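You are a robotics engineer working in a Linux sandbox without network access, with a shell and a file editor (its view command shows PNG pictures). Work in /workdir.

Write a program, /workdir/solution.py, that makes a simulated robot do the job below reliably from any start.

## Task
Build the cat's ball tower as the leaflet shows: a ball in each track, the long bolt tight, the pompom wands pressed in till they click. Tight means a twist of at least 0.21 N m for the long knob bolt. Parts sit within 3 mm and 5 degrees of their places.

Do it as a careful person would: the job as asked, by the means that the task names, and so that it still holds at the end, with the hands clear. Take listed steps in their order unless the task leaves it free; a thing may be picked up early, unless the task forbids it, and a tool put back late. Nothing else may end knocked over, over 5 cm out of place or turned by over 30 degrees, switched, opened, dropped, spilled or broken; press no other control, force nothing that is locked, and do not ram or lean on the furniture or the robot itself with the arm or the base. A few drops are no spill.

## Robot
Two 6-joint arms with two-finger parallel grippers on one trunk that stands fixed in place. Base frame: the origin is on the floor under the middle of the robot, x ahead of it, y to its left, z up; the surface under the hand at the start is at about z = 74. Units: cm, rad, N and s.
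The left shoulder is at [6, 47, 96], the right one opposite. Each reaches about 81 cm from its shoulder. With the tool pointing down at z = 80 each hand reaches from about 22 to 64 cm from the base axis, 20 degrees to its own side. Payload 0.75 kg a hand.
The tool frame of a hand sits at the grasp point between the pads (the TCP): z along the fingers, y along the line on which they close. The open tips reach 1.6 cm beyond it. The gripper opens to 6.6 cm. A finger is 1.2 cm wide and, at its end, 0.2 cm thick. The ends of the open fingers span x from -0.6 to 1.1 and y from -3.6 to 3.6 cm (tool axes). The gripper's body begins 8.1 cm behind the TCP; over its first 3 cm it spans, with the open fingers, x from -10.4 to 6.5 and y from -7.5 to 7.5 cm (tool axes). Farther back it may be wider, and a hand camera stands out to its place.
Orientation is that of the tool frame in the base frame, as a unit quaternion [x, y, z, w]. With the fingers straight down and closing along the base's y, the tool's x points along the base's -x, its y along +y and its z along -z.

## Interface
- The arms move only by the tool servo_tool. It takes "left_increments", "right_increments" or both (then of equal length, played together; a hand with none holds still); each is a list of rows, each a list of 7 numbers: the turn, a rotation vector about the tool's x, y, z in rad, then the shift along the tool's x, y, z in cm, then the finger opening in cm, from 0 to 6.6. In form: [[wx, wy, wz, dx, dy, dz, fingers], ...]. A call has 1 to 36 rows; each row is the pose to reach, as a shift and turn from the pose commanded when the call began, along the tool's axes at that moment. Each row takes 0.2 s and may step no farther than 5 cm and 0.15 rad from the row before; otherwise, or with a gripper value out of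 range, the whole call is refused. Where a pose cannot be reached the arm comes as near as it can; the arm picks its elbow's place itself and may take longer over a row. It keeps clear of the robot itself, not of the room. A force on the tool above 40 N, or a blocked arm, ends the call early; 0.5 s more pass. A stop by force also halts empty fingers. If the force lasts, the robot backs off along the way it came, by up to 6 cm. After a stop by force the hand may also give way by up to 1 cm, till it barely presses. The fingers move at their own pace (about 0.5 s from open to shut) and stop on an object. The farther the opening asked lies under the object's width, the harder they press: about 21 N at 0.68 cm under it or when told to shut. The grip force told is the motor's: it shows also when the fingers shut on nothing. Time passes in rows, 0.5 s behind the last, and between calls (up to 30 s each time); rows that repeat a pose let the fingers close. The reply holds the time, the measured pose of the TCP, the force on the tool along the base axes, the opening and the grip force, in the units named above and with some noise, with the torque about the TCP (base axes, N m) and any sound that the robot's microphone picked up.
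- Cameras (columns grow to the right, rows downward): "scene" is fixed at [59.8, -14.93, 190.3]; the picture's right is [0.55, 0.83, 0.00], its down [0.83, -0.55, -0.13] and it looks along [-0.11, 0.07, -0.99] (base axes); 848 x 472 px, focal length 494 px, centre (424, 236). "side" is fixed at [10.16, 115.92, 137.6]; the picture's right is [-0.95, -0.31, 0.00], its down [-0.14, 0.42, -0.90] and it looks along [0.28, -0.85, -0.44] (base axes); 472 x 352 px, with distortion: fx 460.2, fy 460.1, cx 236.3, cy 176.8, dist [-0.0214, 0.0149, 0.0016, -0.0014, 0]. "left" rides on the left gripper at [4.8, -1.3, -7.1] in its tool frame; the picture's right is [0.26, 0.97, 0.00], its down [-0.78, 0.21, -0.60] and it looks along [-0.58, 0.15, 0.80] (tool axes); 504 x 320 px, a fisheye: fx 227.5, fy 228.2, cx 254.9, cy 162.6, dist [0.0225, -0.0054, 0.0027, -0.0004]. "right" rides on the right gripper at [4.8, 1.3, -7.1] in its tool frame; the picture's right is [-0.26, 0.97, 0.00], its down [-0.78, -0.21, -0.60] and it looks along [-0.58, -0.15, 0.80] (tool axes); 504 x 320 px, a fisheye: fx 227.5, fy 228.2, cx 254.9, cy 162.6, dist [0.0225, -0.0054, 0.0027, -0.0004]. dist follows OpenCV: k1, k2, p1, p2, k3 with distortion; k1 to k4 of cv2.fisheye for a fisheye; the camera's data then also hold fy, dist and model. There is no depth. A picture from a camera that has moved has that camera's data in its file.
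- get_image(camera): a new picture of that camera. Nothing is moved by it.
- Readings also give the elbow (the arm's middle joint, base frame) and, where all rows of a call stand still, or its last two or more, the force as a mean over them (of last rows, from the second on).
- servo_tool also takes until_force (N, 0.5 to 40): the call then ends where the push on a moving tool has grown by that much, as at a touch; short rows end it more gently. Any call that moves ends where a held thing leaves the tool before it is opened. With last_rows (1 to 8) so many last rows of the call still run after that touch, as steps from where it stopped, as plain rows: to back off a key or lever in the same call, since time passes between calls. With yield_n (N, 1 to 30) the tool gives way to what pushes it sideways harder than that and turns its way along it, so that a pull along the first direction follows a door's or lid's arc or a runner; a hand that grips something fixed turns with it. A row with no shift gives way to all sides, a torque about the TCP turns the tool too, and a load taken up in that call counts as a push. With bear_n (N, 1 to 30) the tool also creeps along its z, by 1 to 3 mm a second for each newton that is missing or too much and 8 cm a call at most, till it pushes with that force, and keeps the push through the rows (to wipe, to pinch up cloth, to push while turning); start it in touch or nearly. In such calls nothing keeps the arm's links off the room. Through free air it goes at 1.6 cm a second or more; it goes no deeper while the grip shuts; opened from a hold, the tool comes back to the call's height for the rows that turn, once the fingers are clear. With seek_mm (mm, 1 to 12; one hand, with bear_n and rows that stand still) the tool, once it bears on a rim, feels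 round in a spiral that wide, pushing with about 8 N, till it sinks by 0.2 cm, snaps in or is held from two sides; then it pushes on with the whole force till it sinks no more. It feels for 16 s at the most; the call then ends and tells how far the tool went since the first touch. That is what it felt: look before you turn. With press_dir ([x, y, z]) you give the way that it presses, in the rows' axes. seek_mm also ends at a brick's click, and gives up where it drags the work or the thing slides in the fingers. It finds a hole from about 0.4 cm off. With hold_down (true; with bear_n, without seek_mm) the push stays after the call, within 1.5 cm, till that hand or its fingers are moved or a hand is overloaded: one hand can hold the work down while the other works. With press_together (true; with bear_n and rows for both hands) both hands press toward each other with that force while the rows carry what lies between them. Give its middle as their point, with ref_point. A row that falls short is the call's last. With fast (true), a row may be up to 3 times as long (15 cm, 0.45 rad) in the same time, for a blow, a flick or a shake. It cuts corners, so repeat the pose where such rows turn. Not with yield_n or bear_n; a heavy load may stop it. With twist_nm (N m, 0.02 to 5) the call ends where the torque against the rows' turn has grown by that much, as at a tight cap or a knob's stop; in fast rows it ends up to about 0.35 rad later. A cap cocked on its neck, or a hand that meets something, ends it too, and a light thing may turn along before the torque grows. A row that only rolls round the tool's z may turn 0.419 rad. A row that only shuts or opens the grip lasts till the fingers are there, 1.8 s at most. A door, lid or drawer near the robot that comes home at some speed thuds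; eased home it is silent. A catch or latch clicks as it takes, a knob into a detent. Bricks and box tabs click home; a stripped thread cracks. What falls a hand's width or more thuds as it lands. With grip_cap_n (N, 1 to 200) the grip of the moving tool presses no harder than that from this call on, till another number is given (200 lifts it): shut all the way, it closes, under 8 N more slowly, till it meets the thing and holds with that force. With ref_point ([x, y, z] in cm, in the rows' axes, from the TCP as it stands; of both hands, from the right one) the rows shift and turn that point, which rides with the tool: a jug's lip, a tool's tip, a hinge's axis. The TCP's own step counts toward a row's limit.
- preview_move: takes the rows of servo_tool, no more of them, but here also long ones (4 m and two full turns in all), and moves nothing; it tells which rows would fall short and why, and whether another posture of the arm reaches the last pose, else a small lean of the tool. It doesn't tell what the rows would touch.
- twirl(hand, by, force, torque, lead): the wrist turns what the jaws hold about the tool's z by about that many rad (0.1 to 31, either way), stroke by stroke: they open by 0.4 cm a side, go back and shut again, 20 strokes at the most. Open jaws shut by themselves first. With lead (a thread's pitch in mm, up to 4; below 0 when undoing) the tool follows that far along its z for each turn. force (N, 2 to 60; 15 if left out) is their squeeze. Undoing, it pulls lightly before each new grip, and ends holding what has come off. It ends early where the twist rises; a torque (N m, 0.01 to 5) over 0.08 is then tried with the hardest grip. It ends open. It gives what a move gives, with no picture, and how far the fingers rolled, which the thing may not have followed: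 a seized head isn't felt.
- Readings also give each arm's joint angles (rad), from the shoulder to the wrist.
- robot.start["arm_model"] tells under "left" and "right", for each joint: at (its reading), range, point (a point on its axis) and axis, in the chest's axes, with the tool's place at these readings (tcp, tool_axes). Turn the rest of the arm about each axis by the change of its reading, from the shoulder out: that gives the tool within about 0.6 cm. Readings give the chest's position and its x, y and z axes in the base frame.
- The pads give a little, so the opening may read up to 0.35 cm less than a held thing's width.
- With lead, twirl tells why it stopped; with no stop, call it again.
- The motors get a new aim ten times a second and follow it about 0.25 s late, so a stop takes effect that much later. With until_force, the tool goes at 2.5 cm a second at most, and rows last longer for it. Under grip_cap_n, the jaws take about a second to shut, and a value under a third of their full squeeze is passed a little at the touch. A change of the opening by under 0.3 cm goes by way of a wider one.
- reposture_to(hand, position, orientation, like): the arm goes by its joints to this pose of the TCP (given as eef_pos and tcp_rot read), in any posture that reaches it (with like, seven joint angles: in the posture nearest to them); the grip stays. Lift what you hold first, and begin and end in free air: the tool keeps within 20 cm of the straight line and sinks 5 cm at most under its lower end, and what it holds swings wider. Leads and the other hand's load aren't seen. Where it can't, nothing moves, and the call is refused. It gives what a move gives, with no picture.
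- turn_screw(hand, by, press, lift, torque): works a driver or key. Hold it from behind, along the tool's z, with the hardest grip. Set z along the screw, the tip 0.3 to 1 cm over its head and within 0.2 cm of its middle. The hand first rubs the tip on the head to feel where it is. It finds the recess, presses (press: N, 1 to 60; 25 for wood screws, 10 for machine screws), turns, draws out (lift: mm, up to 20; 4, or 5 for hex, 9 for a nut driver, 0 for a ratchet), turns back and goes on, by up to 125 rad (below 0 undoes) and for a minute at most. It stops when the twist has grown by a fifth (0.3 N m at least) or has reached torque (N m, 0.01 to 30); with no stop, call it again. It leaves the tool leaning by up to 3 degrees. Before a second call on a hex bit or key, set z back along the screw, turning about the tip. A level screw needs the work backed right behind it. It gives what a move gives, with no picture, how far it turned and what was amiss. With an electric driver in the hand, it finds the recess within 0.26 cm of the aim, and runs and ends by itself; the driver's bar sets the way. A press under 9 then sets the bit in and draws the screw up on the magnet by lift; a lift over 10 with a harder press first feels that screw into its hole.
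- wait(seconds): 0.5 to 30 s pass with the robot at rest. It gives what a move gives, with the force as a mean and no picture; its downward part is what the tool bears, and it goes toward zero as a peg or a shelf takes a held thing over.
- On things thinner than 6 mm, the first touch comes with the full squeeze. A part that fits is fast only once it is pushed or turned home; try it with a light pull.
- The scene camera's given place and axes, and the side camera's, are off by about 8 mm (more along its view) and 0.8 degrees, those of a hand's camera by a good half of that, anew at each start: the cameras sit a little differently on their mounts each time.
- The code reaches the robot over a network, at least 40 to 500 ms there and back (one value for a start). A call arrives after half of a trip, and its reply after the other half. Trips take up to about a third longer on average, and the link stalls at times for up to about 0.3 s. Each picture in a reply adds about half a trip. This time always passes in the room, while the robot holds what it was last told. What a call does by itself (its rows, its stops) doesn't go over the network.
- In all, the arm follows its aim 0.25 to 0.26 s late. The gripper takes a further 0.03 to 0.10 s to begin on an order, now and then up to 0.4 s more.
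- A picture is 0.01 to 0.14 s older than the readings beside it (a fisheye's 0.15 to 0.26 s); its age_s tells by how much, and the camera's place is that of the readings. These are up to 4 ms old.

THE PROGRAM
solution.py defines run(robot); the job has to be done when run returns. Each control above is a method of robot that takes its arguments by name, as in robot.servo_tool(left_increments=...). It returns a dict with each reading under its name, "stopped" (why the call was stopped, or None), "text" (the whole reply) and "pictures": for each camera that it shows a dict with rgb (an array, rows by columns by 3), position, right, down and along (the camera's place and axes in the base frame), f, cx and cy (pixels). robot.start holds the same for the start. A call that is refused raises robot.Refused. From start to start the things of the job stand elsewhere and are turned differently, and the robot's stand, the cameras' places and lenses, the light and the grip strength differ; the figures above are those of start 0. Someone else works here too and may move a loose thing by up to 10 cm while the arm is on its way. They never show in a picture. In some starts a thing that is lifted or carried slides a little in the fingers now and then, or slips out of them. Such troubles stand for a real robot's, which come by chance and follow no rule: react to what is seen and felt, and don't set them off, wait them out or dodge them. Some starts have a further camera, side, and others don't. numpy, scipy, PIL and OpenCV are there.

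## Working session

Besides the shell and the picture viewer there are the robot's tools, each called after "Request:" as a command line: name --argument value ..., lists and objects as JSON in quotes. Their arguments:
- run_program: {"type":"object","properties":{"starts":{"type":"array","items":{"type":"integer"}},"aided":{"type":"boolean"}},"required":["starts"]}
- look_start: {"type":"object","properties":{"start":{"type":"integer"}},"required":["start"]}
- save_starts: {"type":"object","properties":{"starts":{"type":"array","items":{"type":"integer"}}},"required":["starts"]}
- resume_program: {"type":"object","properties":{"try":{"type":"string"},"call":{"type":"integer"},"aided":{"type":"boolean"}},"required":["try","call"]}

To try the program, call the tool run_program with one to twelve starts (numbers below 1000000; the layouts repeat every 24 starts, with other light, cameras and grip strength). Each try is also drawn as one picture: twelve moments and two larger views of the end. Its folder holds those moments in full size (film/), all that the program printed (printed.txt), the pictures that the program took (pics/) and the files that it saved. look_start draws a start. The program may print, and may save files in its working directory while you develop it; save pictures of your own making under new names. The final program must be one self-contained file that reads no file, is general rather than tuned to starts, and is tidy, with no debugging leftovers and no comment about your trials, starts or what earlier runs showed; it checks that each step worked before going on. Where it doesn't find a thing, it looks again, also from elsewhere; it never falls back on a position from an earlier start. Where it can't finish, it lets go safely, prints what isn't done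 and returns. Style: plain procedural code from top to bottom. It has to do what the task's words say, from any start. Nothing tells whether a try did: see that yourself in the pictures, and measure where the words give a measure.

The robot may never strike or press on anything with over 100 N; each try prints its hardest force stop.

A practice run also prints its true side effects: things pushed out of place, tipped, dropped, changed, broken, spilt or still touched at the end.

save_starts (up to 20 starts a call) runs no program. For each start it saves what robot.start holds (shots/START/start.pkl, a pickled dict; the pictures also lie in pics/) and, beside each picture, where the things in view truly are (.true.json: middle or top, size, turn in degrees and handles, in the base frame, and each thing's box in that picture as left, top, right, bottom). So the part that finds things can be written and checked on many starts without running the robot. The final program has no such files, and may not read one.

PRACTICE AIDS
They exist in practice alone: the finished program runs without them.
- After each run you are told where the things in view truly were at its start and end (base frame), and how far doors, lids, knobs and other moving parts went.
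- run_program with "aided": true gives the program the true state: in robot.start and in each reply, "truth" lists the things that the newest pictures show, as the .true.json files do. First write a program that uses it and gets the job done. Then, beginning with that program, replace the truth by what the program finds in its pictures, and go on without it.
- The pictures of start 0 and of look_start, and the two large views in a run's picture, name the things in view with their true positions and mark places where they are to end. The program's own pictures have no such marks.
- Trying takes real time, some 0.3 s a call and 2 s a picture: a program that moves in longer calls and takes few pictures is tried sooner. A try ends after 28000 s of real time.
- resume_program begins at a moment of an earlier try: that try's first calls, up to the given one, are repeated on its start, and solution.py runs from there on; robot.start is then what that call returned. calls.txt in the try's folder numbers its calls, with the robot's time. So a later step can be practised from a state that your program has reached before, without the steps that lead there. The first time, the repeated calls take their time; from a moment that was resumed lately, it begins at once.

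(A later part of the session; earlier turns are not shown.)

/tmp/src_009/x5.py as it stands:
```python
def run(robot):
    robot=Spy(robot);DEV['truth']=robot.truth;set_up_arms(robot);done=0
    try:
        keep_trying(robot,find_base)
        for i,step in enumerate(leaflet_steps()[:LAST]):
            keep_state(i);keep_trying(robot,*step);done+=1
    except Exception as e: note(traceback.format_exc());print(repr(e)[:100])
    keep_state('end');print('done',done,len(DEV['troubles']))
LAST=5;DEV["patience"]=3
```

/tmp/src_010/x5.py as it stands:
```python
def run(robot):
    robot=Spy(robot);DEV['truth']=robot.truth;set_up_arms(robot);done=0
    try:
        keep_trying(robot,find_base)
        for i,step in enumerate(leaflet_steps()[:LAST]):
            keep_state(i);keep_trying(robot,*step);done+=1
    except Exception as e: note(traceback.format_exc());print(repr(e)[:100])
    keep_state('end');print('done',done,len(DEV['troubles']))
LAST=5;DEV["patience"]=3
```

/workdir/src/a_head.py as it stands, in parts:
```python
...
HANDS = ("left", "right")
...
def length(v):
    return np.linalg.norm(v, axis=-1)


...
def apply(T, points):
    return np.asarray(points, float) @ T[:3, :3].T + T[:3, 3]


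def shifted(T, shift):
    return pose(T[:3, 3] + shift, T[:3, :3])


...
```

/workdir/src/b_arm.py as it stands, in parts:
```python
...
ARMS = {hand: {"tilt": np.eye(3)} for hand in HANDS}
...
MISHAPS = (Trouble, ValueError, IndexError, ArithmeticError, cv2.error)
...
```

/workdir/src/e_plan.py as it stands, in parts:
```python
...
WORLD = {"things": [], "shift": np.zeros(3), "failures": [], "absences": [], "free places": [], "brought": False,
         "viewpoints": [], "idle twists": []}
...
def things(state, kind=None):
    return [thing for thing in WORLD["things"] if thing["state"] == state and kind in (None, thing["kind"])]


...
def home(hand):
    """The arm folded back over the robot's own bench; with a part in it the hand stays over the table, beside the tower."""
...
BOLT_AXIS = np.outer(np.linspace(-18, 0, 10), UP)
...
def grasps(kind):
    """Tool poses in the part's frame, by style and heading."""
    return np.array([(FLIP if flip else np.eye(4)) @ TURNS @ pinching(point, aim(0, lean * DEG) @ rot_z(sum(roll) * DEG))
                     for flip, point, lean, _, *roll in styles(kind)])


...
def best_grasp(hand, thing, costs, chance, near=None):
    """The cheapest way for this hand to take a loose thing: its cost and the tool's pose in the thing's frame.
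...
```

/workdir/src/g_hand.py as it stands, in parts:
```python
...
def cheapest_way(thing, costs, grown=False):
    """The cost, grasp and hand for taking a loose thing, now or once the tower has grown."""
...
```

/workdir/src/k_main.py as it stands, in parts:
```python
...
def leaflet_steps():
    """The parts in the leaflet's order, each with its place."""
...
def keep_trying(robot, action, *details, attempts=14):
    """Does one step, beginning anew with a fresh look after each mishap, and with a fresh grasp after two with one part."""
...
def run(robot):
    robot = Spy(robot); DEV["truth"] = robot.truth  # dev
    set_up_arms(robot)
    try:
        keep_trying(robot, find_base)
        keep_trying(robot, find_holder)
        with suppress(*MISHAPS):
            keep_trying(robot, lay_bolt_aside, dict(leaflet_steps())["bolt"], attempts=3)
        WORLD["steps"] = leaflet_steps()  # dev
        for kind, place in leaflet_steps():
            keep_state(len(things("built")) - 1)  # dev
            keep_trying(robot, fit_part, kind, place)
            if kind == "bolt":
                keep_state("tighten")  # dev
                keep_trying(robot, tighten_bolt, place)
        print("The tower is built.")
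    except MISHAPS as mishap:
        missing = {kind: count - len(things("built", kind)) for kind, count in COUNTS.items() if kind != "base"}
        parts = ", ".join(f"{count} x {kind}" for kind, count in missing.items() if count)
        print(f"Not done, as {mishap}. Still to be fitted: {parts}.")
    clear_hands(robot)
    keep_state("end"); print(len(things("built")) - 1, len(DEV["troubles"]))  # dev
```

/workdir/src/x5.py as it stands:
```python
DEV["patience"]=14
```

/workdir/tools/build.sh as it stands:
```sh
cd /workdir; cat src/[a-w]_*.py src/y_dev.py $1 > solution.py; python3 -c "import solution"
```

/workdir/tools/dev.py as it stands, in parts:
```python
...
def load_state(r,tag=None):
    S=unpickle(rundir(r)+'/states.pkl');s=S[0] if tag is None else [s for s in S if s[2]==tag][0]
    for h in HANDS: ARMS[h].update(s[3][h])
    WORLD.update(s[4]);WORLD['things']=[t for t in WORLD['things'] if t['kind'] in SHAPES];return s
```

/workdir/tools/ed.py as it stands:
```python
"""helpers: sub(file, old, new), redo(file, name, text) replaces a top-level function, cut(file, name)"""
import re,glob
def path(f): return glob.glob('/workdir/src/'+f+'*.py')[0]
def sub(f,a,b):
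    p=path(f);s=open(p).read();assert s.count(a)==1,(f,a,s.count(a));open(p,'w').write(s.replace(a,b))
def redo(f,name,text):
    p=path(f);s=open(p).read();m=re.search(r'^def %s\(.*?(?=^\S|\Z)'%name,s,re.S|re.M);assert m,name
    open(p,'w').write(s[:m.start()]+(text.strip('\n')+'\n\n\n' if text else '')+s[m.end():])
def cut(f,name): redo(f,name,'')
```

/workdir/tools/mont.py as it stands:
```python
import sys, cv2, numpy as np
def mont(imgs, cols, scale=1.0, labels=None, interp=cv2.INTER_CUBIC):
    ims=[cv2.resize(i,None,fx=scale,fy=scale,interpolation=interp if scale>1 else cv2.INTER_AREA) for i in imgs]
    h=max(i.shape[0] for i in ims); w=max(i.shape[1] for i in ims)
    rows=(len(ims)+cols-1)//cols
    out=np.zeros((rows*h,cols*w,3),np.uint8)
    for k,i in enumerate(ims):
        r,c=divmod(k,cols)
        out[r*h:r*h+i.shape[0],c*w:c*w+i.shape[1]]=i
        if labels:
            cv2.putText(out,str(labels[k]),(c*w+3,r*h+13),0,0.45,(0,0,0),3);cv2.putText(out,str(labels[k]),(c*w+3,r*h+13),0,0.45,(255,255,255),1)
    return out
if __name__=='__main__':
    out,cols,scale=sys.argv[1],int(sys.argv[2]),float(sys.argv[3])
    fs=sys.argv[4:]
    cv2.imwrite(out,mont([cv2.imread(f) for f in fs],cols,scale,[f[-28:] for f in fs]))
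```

```bash
cd /workdir && cat > tools/t.py <<'EOF'
from dev import *
for run in ('019_133','019_137','019_121','019_139','019_141','019_129','019_134'):
    s=load_state(run,0)
    for h in HANDS: ARMS[h]['load']=None; ARMS[h]['tool']=home(h)
    if not things('loose','bolt'): print(run,'moved',[ (t['T'][:3,3]) for t in WORLD['things'] if t['kind']=='bolt']); continue
    bolt, anyhow = things("loose", "bolt")[0], dict.fromkeys(HANDS, np.zeros(grasps("bolt").shape[:2]))
    now, later = (cheapest_way(bolt, anyhow, grown)[0] for grown in (False, True))
    distance = length((apply(bolt["T"], BOLT_AXIS) - WORLD["tower"][:3, 3])[:, :2]).min()
    print(run,now,later,distance,bolt['T'][:3,3],bolt['T'][:3,2],WORLD['tower'][:3,3])
EOF
OMP_NUM_THREADS=1 python3 tools/t.py; grep -n -E "bolt|TROUBLE" runs/019_start133/log.txt | grep -E "pick|rank|TROUBLE|gap" | cut -c1-160;  grep -n -E "bolt|TROUBLE" runs/019_start137/log.txt | grep -E "pick|rank|TROUBLE|gap" | cut -c1-160
```

```text
019_133 inf inf 17.88079706364007 [65.16 -1.08 75.96] [0.05 1.   0.07] [ 47.36 -24.91  76.8 ]
019_137 2.196932347002439 6.092209387951226 15.343282223789062 [ 45.89 -35.39  75.86] [-0.99  0.1   0.08] [ 47.51 -20.14  76.8 ]
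019_121 moved [array([64.81, 12.71, 75.48])]
019_139 moved [array([ 61.18, -17.78,  75.93])]
019_141 moved [array([ 68.1 , -19.44,  75.88])]
019_129 0.46805958070325604 0.46805958070325604 19.620262668642425 [ 68.98 -33.96  75.8 ] [0.85 0.52 0.07] [ 53.19 -20.62  76.8 ]
019_134 2.4186532338465163 2.63451415160006 17.696119663514715 [ 65.14 -23.14  75.93] [-0.07  1.    0.07] [ 52.46 -10.8   76.8 ]
830:[592 919s] pick bolt right [64.55 -2.36 75.98] 42.52 lean 90.0 z -8.0 lying
834:[594 925s] TROUBLE the right hand cannot get at the bolt 
839:[597 932s] pick bolt left [64.51 -1.42 75.98] 106.0 lean lying
860:[616 958s] gap bolt 0.48
863:[622 983s] TROUBLE the bolt does not come to sit well in a hand 
867:[625 990s] pick bolt right [ 60.08 -59.    75.69] 4.57 lean 58.0 z -14.3 lying
881:[637 1008s] gap bolt 0.48
801:[562 881s] TROUBLE the roof has gone from under the hand 
851:[603 943s] pick bolt right [ 45.69 -36.27  75.86] 15.36 lean 90.0 z -10.0 lying
867:[618 964s] gap bolt 0.49
871:[624 991s] TROUBLE the bolt does not come to sit well in a hand 
875:[627 999s] pick bolt right [ 57.55 -49.85  75.99] 4.98 lean 58.0 z -14.3 lying
891:[641 1019s] gap bolt 0.49
```

```bash
cd /workdir && sed -n 822,866p runs/019_start133/log.txt | cut -c1-190; cat > tools/t.py <<'EOF'
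from dev import *
s=load_state('019_133',15)
for h in HANDS: ARMS[h]['load']=None; ARMS[h]['tool']=home(h)
print([(t['kind'],t['state'],t['T'][:3,3].round(1)) for t in WORLD['things'] if t['state']!='built'],WORLD['tower'][:3,3])
bolt, anyhow = things("loose", "bolt")[0], dict.fromkeys(HANDS, np.zeros(grasps("bolt").shape[:2]))
allt=WORLD['things']
T0=bolt['T']
for name,keep in (('all',lambda t:True),('no leaflet',lambda t:t['kind']!='leaflet'),('no tower',lambda t:t['state']!='built')):
    WORLD['things']=[t for t in allt if keep(t)]
    for dx in (-1,-.5,0,.5,1):
        bolt['T']=shifted(T0,np.array([dx,0,0]))
        print(name,dx,[ (h,round(best_grasp(h,bolt,anyhow,0)[0],1)) for h in HANDS])
EOF
OMP_NUM_THREADS=1 python3 tools/t.py
```

```text
[589 911s]   fit roof q 0.92 [ 0.02 -0.02 15.26] axis [ 0.01 -0.    1.  ] [ 0.02 -0.02  0.06  0.23  0.46  0.63]
[589 911s]   fit roof q 0.91 [-0.05  0.01 15.32] axis [ 0.01 -0.    1.  ] [-0.05  0.01 -0.78  0.2   0.72  0.49]
[589 911s] seat roof [ 0.02 -0.02  0.06] 0.07 0.51 0.92
[589 911s] STATE 15
[592 919s] look 171 scene
[592 919s]   fit tower q 0.89 [ 46.78 -26.15  76.64] axis [-0.02 -0.02  1.  ] 
[592 919s] survey {'base': [], 'wide': [], 'narrow': [], 'roof': [], 'ball': [], 'wand': [93, 91, 71], 'bolt': [64], 'post': []} 0
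[592 919s]   rank [64.55 -2.36 75.98] right 42.52 42.52
[592 919s] pick bolt right [64.55 -2.36 75.98] 42.52 lean 90.0 z -8.0 lying
[594 925s] look 172 right
[594 925s]   fit bolt q 1.0 [64.47 -0.47 76.2 ] axis [0.05 1.   0.07] [-0.08  1.89  0.23  0.    0.    0.  ]
[594 925s]   fit bolt q 1.0 [64.47 -0.47 76.2 ] axis [0.05 1.   0.07] [-0.08  1.89  0.23  0.    0.    0.  ]
[594 925s] TROUBLE the right hand cannot get at the bolt 
[597 932s] look 173 scene
[597 932s]   fit tower q 0.89 [ 46.74 -25.2   76.64] axis [-0.02 -0.02  1.  ] 
[597 932s] survey {'base': [], 'wide': [], 'narrow': [], 'roof': [], 'ball': [], 'wand': [93, 91, 70], 'bolt': [63], 'post': []} 0
[597 932s]   rank [64.51 -1.42 75.98] left inf 100
[597 932s] pick bolt left [64.51 -1.42 75.98] 106.0 lean lying
[599 938s] look 174 right
[599 938s]   fit bolt q 1.0 [63.97 -1.48 75.75] axis [0.05 1.   0.07] [-0.54 -0.06 -0.23  0.    0.    0.  ]
[599 938s]   fit bolt q 1.0 [63.97 -1.48 75.75] axis [0.05 1.   0.07] [-0.54 -0.06 -0.23  0.    0.    0.  ]
[601 941s] look 175 right
[601 941s]   fit bolt q 1.02 [65.23 -0.66 75.61] axis [0.05 1.   0.08] [ 1.25  0.81 -0.14  0.34  0.01 -0.36]
[601 941s]   fit bolt q 1.02 [65.23 -0.66 75.61] axis [0.05 1.   0.08] [ 1.25  0.81 -0.14  0.34  0.01 -0.36]
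[602 944s] trim [-0.15  0.11 -0.11 -0.02 -0.16  0.01]
[603 944s] look 176 right
[603 944s]   fit bolt q 0.94 [65.12 -0.64 75.32] axis [0.05 1.   0.07] [-0.11  0.03 -0.29 -0.09 -0.    0.09]
[604 946s] trim [-0.16  0.01 -0.09 -0.11 -0.16  0.1 ]
[605 946s] look 177 right
[605 946s]   fit bolt q 0.87 [65.24 -0.24 75.43] axis [0.04 1.   0.06] [ 0.13  0.4   0.11 -0.91 -0.01  0.85]
[606 948s] trim [ 0.   -0.14 -0.08 -0.16  0.27 -0.08]
[607 949s] trim [ 0.07 -0.03 -0.04  0.06  0.18  0.  ]
[608 950s] touch 0.6 [ 0.04  0.01 -0.08] [11.7 11.6 -6.1]
[609 951s] touch 0.9 [-0.07 -0.14 -0.23] [3.2 4.6 7.5]
[610 952s] touch 1.2 [-0.01 -0.22 -0.49] [1.9 3.6 7. ]
[611 953s] touch 1.5 [ 0.03 -0.42 -0.66] [0.9 4.8 9.8]
[612 954s] touch 1.8 [ 0.04 -0.61 -0.91] [2.9 5.2 9.1]
[613 955s] touch 2.1 [-0.02 -0.81 -1.58] [-0.8  5.4 15.8]
[616 958s] gap bolt 0.48
[618 960s] look 178 right
[618 960s] set down -44.76 [ 53.4  -61.08  76.47]
[622 983s] TROUBLE the bolt does not come to sit well in a hand 
[625 990s] look 179 scene
[625 990s]   fit tower q 0.89 [ 47.1  -24.82  76.65] axis [-0.02 -0.02  1.  ] 
[625 990s] survey {'base': [], 'wide': [], 'narrow': [], 'roof': [], 'ball': [], 'wand': [93, 91, 70], 'bolt': [86], 'post': []} 0
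[('leaflet', 'fixed', array([ 68.7, -26.5,  81.7])), ('roof', 'held', array([ 36.3, -49. ,  77.2])), ('wand', 'loose', array([ 47.7, -49.1,  76.6])), ('wand', 'loose', array([ 35. , -70.9,  76.6])), ('wand', 'loose', array([ 28.1, -37.1,  76.5])), ('bolt', 'loose', array([64.4, -2.8, 76. ])), ('tube', 'fixed', array([ 58.6, -44.1,  83.4]))] [ 46.59 -26.59  76.8 ]
all -1 [('left', np.float64(inf)), ('right', np.float64(12.3))]
all -0.5 [('left', np.float64(inf)), ('right', np.float64(14.5))]
all 0 [('left', np.float64(inf)), ('right', np.float64(26.0))]
all 0.5 [('left', np.float64(inf)), ('right', np.float64(30.3))]
all 1 [('left', np.float64(inf)), ('right', np.float64(34.8))]
no leaflet -1 [('left', np.float64(inf)), ('right', np.float64(12.3))]
no leaflet -0.5 [('left', np.float64(inf)), ('right', np.float64(14.5))]
no leaflet 0 [('left', np.float64(inf)), ('right', np.float64(26.0))]
no leaflet 0.5 [('left', np.float64(inf)), ('right', np.float64(30.3))]
no leaflet 1 [('left', np.float64(inf)), ('right', np.float64(34.8))]
no tower -1 [('left', np.float64(inf)), ('right', np.float64(6.0))]
no tower -0.5 [('left', np.float64(inf)), ('right', np.float64(6.8))]
no tower 0 [('left', np.float64(inf)), ('right', np.float64(7.4))]
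no tower 0.5 [('left', np.float64(inf)), ('right', np.float64(8.2))]
no tower 1 [('left', np.float64(inf)), ('right', np.float64(9.8))]
```

```bash
cd /workdir && cat > tools/t.py <<'EOF'
from dev import *
for run in ('019_133',):
  for st in range(16):
    s=load_state(run,st)
    for h in HANDS: ARMS[h]['load']=None; ARMS[h]['tool']=home(h)
    if not things('loose','bolt'): print(st,'none'); continue
    bolt, anyhow = things("loose", "bolt")[0], dict.fromkeys(HANDS, np.zeros(grasps("bolt").shape[:2]))
    print(st,[round(cheapest_way(bolt, anyhow, grown)[0],1) for grown in (False, True)],bolt['T'][:3,3],bolt['T'][:3,2],round(bolt['score'],2),WORLD['tower'][:3,3])
    if st==0:
        print([(t['kind'],t['state'],t['T'][:3,3].round(1)) for t in WORLD['things'] if t['state']!='built' and length(t['T'][:2,3]-[60,-12])<25])
        allt=WORLD['things']
        for t in allt:
            if t is bolt: continue
            WORLD['things']=[u for u in allt if u is not t]
            c=cheapest_way(bolt, anyhow)[0]
            if np.isfinite(c): print('   without',t['kind'],t['state'],t['T'][:3,3],c)
EOF
OMP_NUM_THREADS=1 python3 tools/t.py; sed -n 1,40p runs/019_start133/log.txt | cut -c1-190
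```

```text
0 [np.float64(inf), np.float64(inf)] [65.16 -1.08 75.96] [0.05 1.   0.07] 0.63 [ 47.36 -24.91  76.8 ]
[('leaflet', 'fixed', array([ 69.5, -24.3,  81.7])), ('wide', 'loose', array([52.4,  9.2, 76.7])), ('ball', 'loose', array([61.4, -8.5, 76.2])), ('ball', 'loose', array([46.3, -4.7, 76.2])), ('ball', 'loose', array([37.8, -7.7, 76.2])), ('bolt', 'loose', array([65.2, -1.1, 76. ])), ('post', 'loose', array([39.4, -1.6, 76.8]))]
   without ball loose [61.36 -8.5  76.2 ] 9.800346021183142
1 [np.float64(10.8), np.float64(23.2)] [64.16 -3.03 75.95] [0.05 1.   0.07] 0.64 [ 46.35 -26.86  76.8 ]
2 [np.float64(11.4), np.float64(24.5)] [64.34 -1.86 75.95] [0.05 1.   0.07] 0.64 [ 46.51 -25.69  76.8 ]
3 [np.float64(10.8), np.float64(23.0)] [63.88 -2.77 75.95] [0.05 1.   0.07] 0.64 [ 46.04 -26.61  76.8 ]
4 [np.float64(8.0), np.float64(12.2)] [64.43 -1.71 75.94] [0.05 1.   0.07] 0.67 [ 46.58 -25.54  76.8 ]
5 [np.float64(8.9), np.float64(11.2)] [64.03 -1.78 75.94] [0.05 1.   0.07] 0.68 [ 46.18 -25.61  76.8 ]
6 [np.float64(7.7), np.float64(9.9)] [63.66 -2.93 75.91] [0.05 1.   0.07] 0.65 [ 45.85 -26.73  76.8 ]
7 [np.float64(11.8), np.float64(24.0)] [65.36 -1.69 75.9 ] [0.05 1.   0.07] 0.65 [ 47.52 -25.51  76.8 ]
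8 [np.float64(10.3), np.float64(12.8)] [64.37 -2.08 75.97] [0.05 1.   0.07] 0.65 [ 46.56 -25.89  76.8 ]
9 [np.float64(10.9), np.float64(21.3)] [64.81 -1.98 75.91] [0.05 1.   0.07] 0.65 [ 46.99 -25.8   76.8 ]
10 [np.float64(11.7), np.float64(11.7)] [64.25 -2.41 75.94] [0.05 1.   0.07] 0.64 [ 46.43 -26.22  76.8 ]
11 [np.float64(12.3), np.float64(12.3)] [63.82 -1.64 75.97] [0.05 1.   0.07] 0.64 [ 46.03 -25.45  76.8 ]
12 [np.float64(9.9), np.float64(9.9)] [63.69 -2.15 75.96] [0.05 1.   0.07] 0.65 [ 45.89 -25.95  76.8 ]
13 [np.float64(26.5), np.float64(26.5)] [64.83 -1.14 75.94] [0.05 1.   0.07] 0.66 [ 47.03 -24.94  76.8 ]
14 [np.float64(21.3), np.float64(21.3)] [64.76 -1.93 75.95] [0.05 1.   0.07] 0.66 [ 46.96 -25.73  76.8 ]
15 [np.float64(26.0), np.float64(26.0)] [64.4  -2.8  75.96] [0.05 1.   0.07] 0.65 [ 46.59 -26.59  76.8 ]
[3 8s] look 1 scene
[4 8s] look 2 scene
[4 8s]   fit tower q 0.83 [ 47.95 -23.65  76.3 ] axis [-0.  0.  1.] 
[4 8s] survey {'base': [], 'wide': [59], 'narrow': [86], 'roof': [83], 'ball': [91, 90, 90], 'wand': [93, 93, 73], 'bolt': [64], 'post': [93, 93, 91, 91, 90, 90, 90, 88, 79]} 14
[6 15s] look 3 left
[6 15s]   fit base q 0.83 [ 47.   -24.93  75.14] axis [ 0.02 -0.06  1.  ] [-0.94 -1.28 -1.66  3.14  1.19 -0.44]
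[6 15s]   tilt left [-3.16 -1.19  0.  ]
[9 23s] look 4 right
[9 23s]   fit base q 0.87 [ 47.09 -26.81  76.78] axis [-0.03  0.05  1.  ] [-0.85 -3.16 -0.02 -2.95 -1.41  1.18]
[9 23s]   tilt right [2.95 1.45 0.  ]
[11 27s] look 5 scene
[11 27s]   fit tower q 0.83 [ 47.36 -24.91  76.31] axis [-0.  0.  1.] 
[11 27s] survey {'base': [], 'wide': [58], 'narrow': [86], 'roof': [83], 'ball': [91, 90, 89], 'wand': [93, 92, 73], 'bolt': [63], 'post': [93, 93, 92, 91, 91, 90, 90, 87, 80]} 15
[13 34s] look 6 right
[13 34s]   fit tube q 0.82 [ 58.08 -43.88  83.51] axis [0.   0.01 1.  ] [-1.3  -1.44  0.11 -0.39  0.13  0.  ]
[15 39s] look 7 scene
[15 39s]   fit tower q 0.83 [ 47.36 -24.91  76.31] axis [-0.  0.  1.] 
[15 39s] survey {'base': [], 'wide': [59], 'narrow': [86], 'roof': [83], 'ball': [91, 90, 89], 'wand': [93, 91, 73], 'bolt': [63], 'post': [93, 93, 91, 91, 91, 91, 90, 87, 80]} 1
[15 39s] STATE 0
[16 39s] look 8 scene
[16 39s]   fit tower q 0.82 [ 47.36 -24.91  76.31] axis [-0.  0.  1.] 
[16 39s] survey {'base': [], 'wide': [58], 'narrow': [86], 'roof': [84], 'ball': [91, 91, 90], 'wand': [93, 92, 73], 'bolt': [64], 'post': [93, 93, 91, 91, 91, 91, 90, 87, 79]} 1
[16 39s] pick post right [ 28.7  -19.28  76.82] 0.8 lean 23.0 z 0.8 
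[18 51s] look 9 right
[18 51s]   fit post q 0.89 [ 27.69 -21.23  76.06] axis [-0. -0.  1.] [-0.26  0.05 -0.76  0.3  -0.04 -0.  ]
[18 51s]   fit post q 0.89 [ 27.69 -21.23  76.06] axis [-0. -0.  1.] [-1.01 -1.95 -0.76  0.3  -0.04 -0.  ]
[19 53s] trim [-0.16 -0.08 -0.12 -0.08  0.1   0.  ]
[20 53s] look 10 right
[20 53s]   fit post q 0.85 [ 27.49 -21.04  76.16] axis [ 0.01 -0.01  1.  ] [-0.2   0.19  0.1   0.34  0.63  0.03]
[21 55s] trim [-0.15 -0.09 -0.11 -0.39  0.38  0.02]
[22 55s] look 11 right
[22 55s]   fit post q 0.88 [ 27.45 -20.96  76.15] axis [ 0.01 -0.01  1.  ] [-0.04  0.08 -0.01  0.12  0.06  0.01]
[22 55s] trim [-0.19 -0.01 -0.12 -0.32  0.51  0.02]
[23 56s] trim [ 0.02  0.    0.04 -0.17  0.06  0.22]
[25 59s] gap post 1.44
[27 61s] look 12 right
[27 61s]   fit post q 0.8 [ 27.39 -21.11  81.07] axis [ 0.03 -0.02  1.  ] [ 0.19 -0.07  0.14  0.38  0.07 -0.01]
[27 61s]   grip [-0.2   0.08  0.61] [-0.39  0.01 -0.92]
[27 61s] placing 0.71
[29 66s] look 13 right
```

```bash
cd /workdir && cat > tools/t.py <<'EOF'
import sys; sys.path.insert(0,'tools')
from ed import *
sub('k','''        with suppress(*MISHAPS):
            keep_trying(robot, lay_bolt_aside, dict(leaflet_steps())["bolt"], attempts=3)
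        WORLD["steps"] = leaflet_steps()  # dev
        for kind, place in leaflet_steps():
''','''        steps = leaflet_steps()
        for kind, place in steps:
            if kind == "wide" or not things("built", "post"):
                with suppress(*MISHAPS):
                    keep_trying(robot, lay_bolt_aside, dict(steps)["bolt"], attempts=3)
''')
EOF
python3 tools/t.py; sh tools/build.sh src/x5.py; time OMP_NUM_THREADS=1 python3 tools/fake.py 1 | tail -15
```

```text
The tower is built.
19 0
1 sim 1162s pics 201 calls 537 cpu 156s
real	2m37.593s
user	2m37.112s
sys	0m0.740s
```

```bash
cd /workdir && cp solution.py runs/sol_020.py; rm -f log.txt *.pkl; ls; df -h . | tail -1
```

```text
pics
runs
shots
solution.py
src
src_bak011
src_bak012
start0
tools
v
/dev/vda        252G   19G   63G  23% /
```

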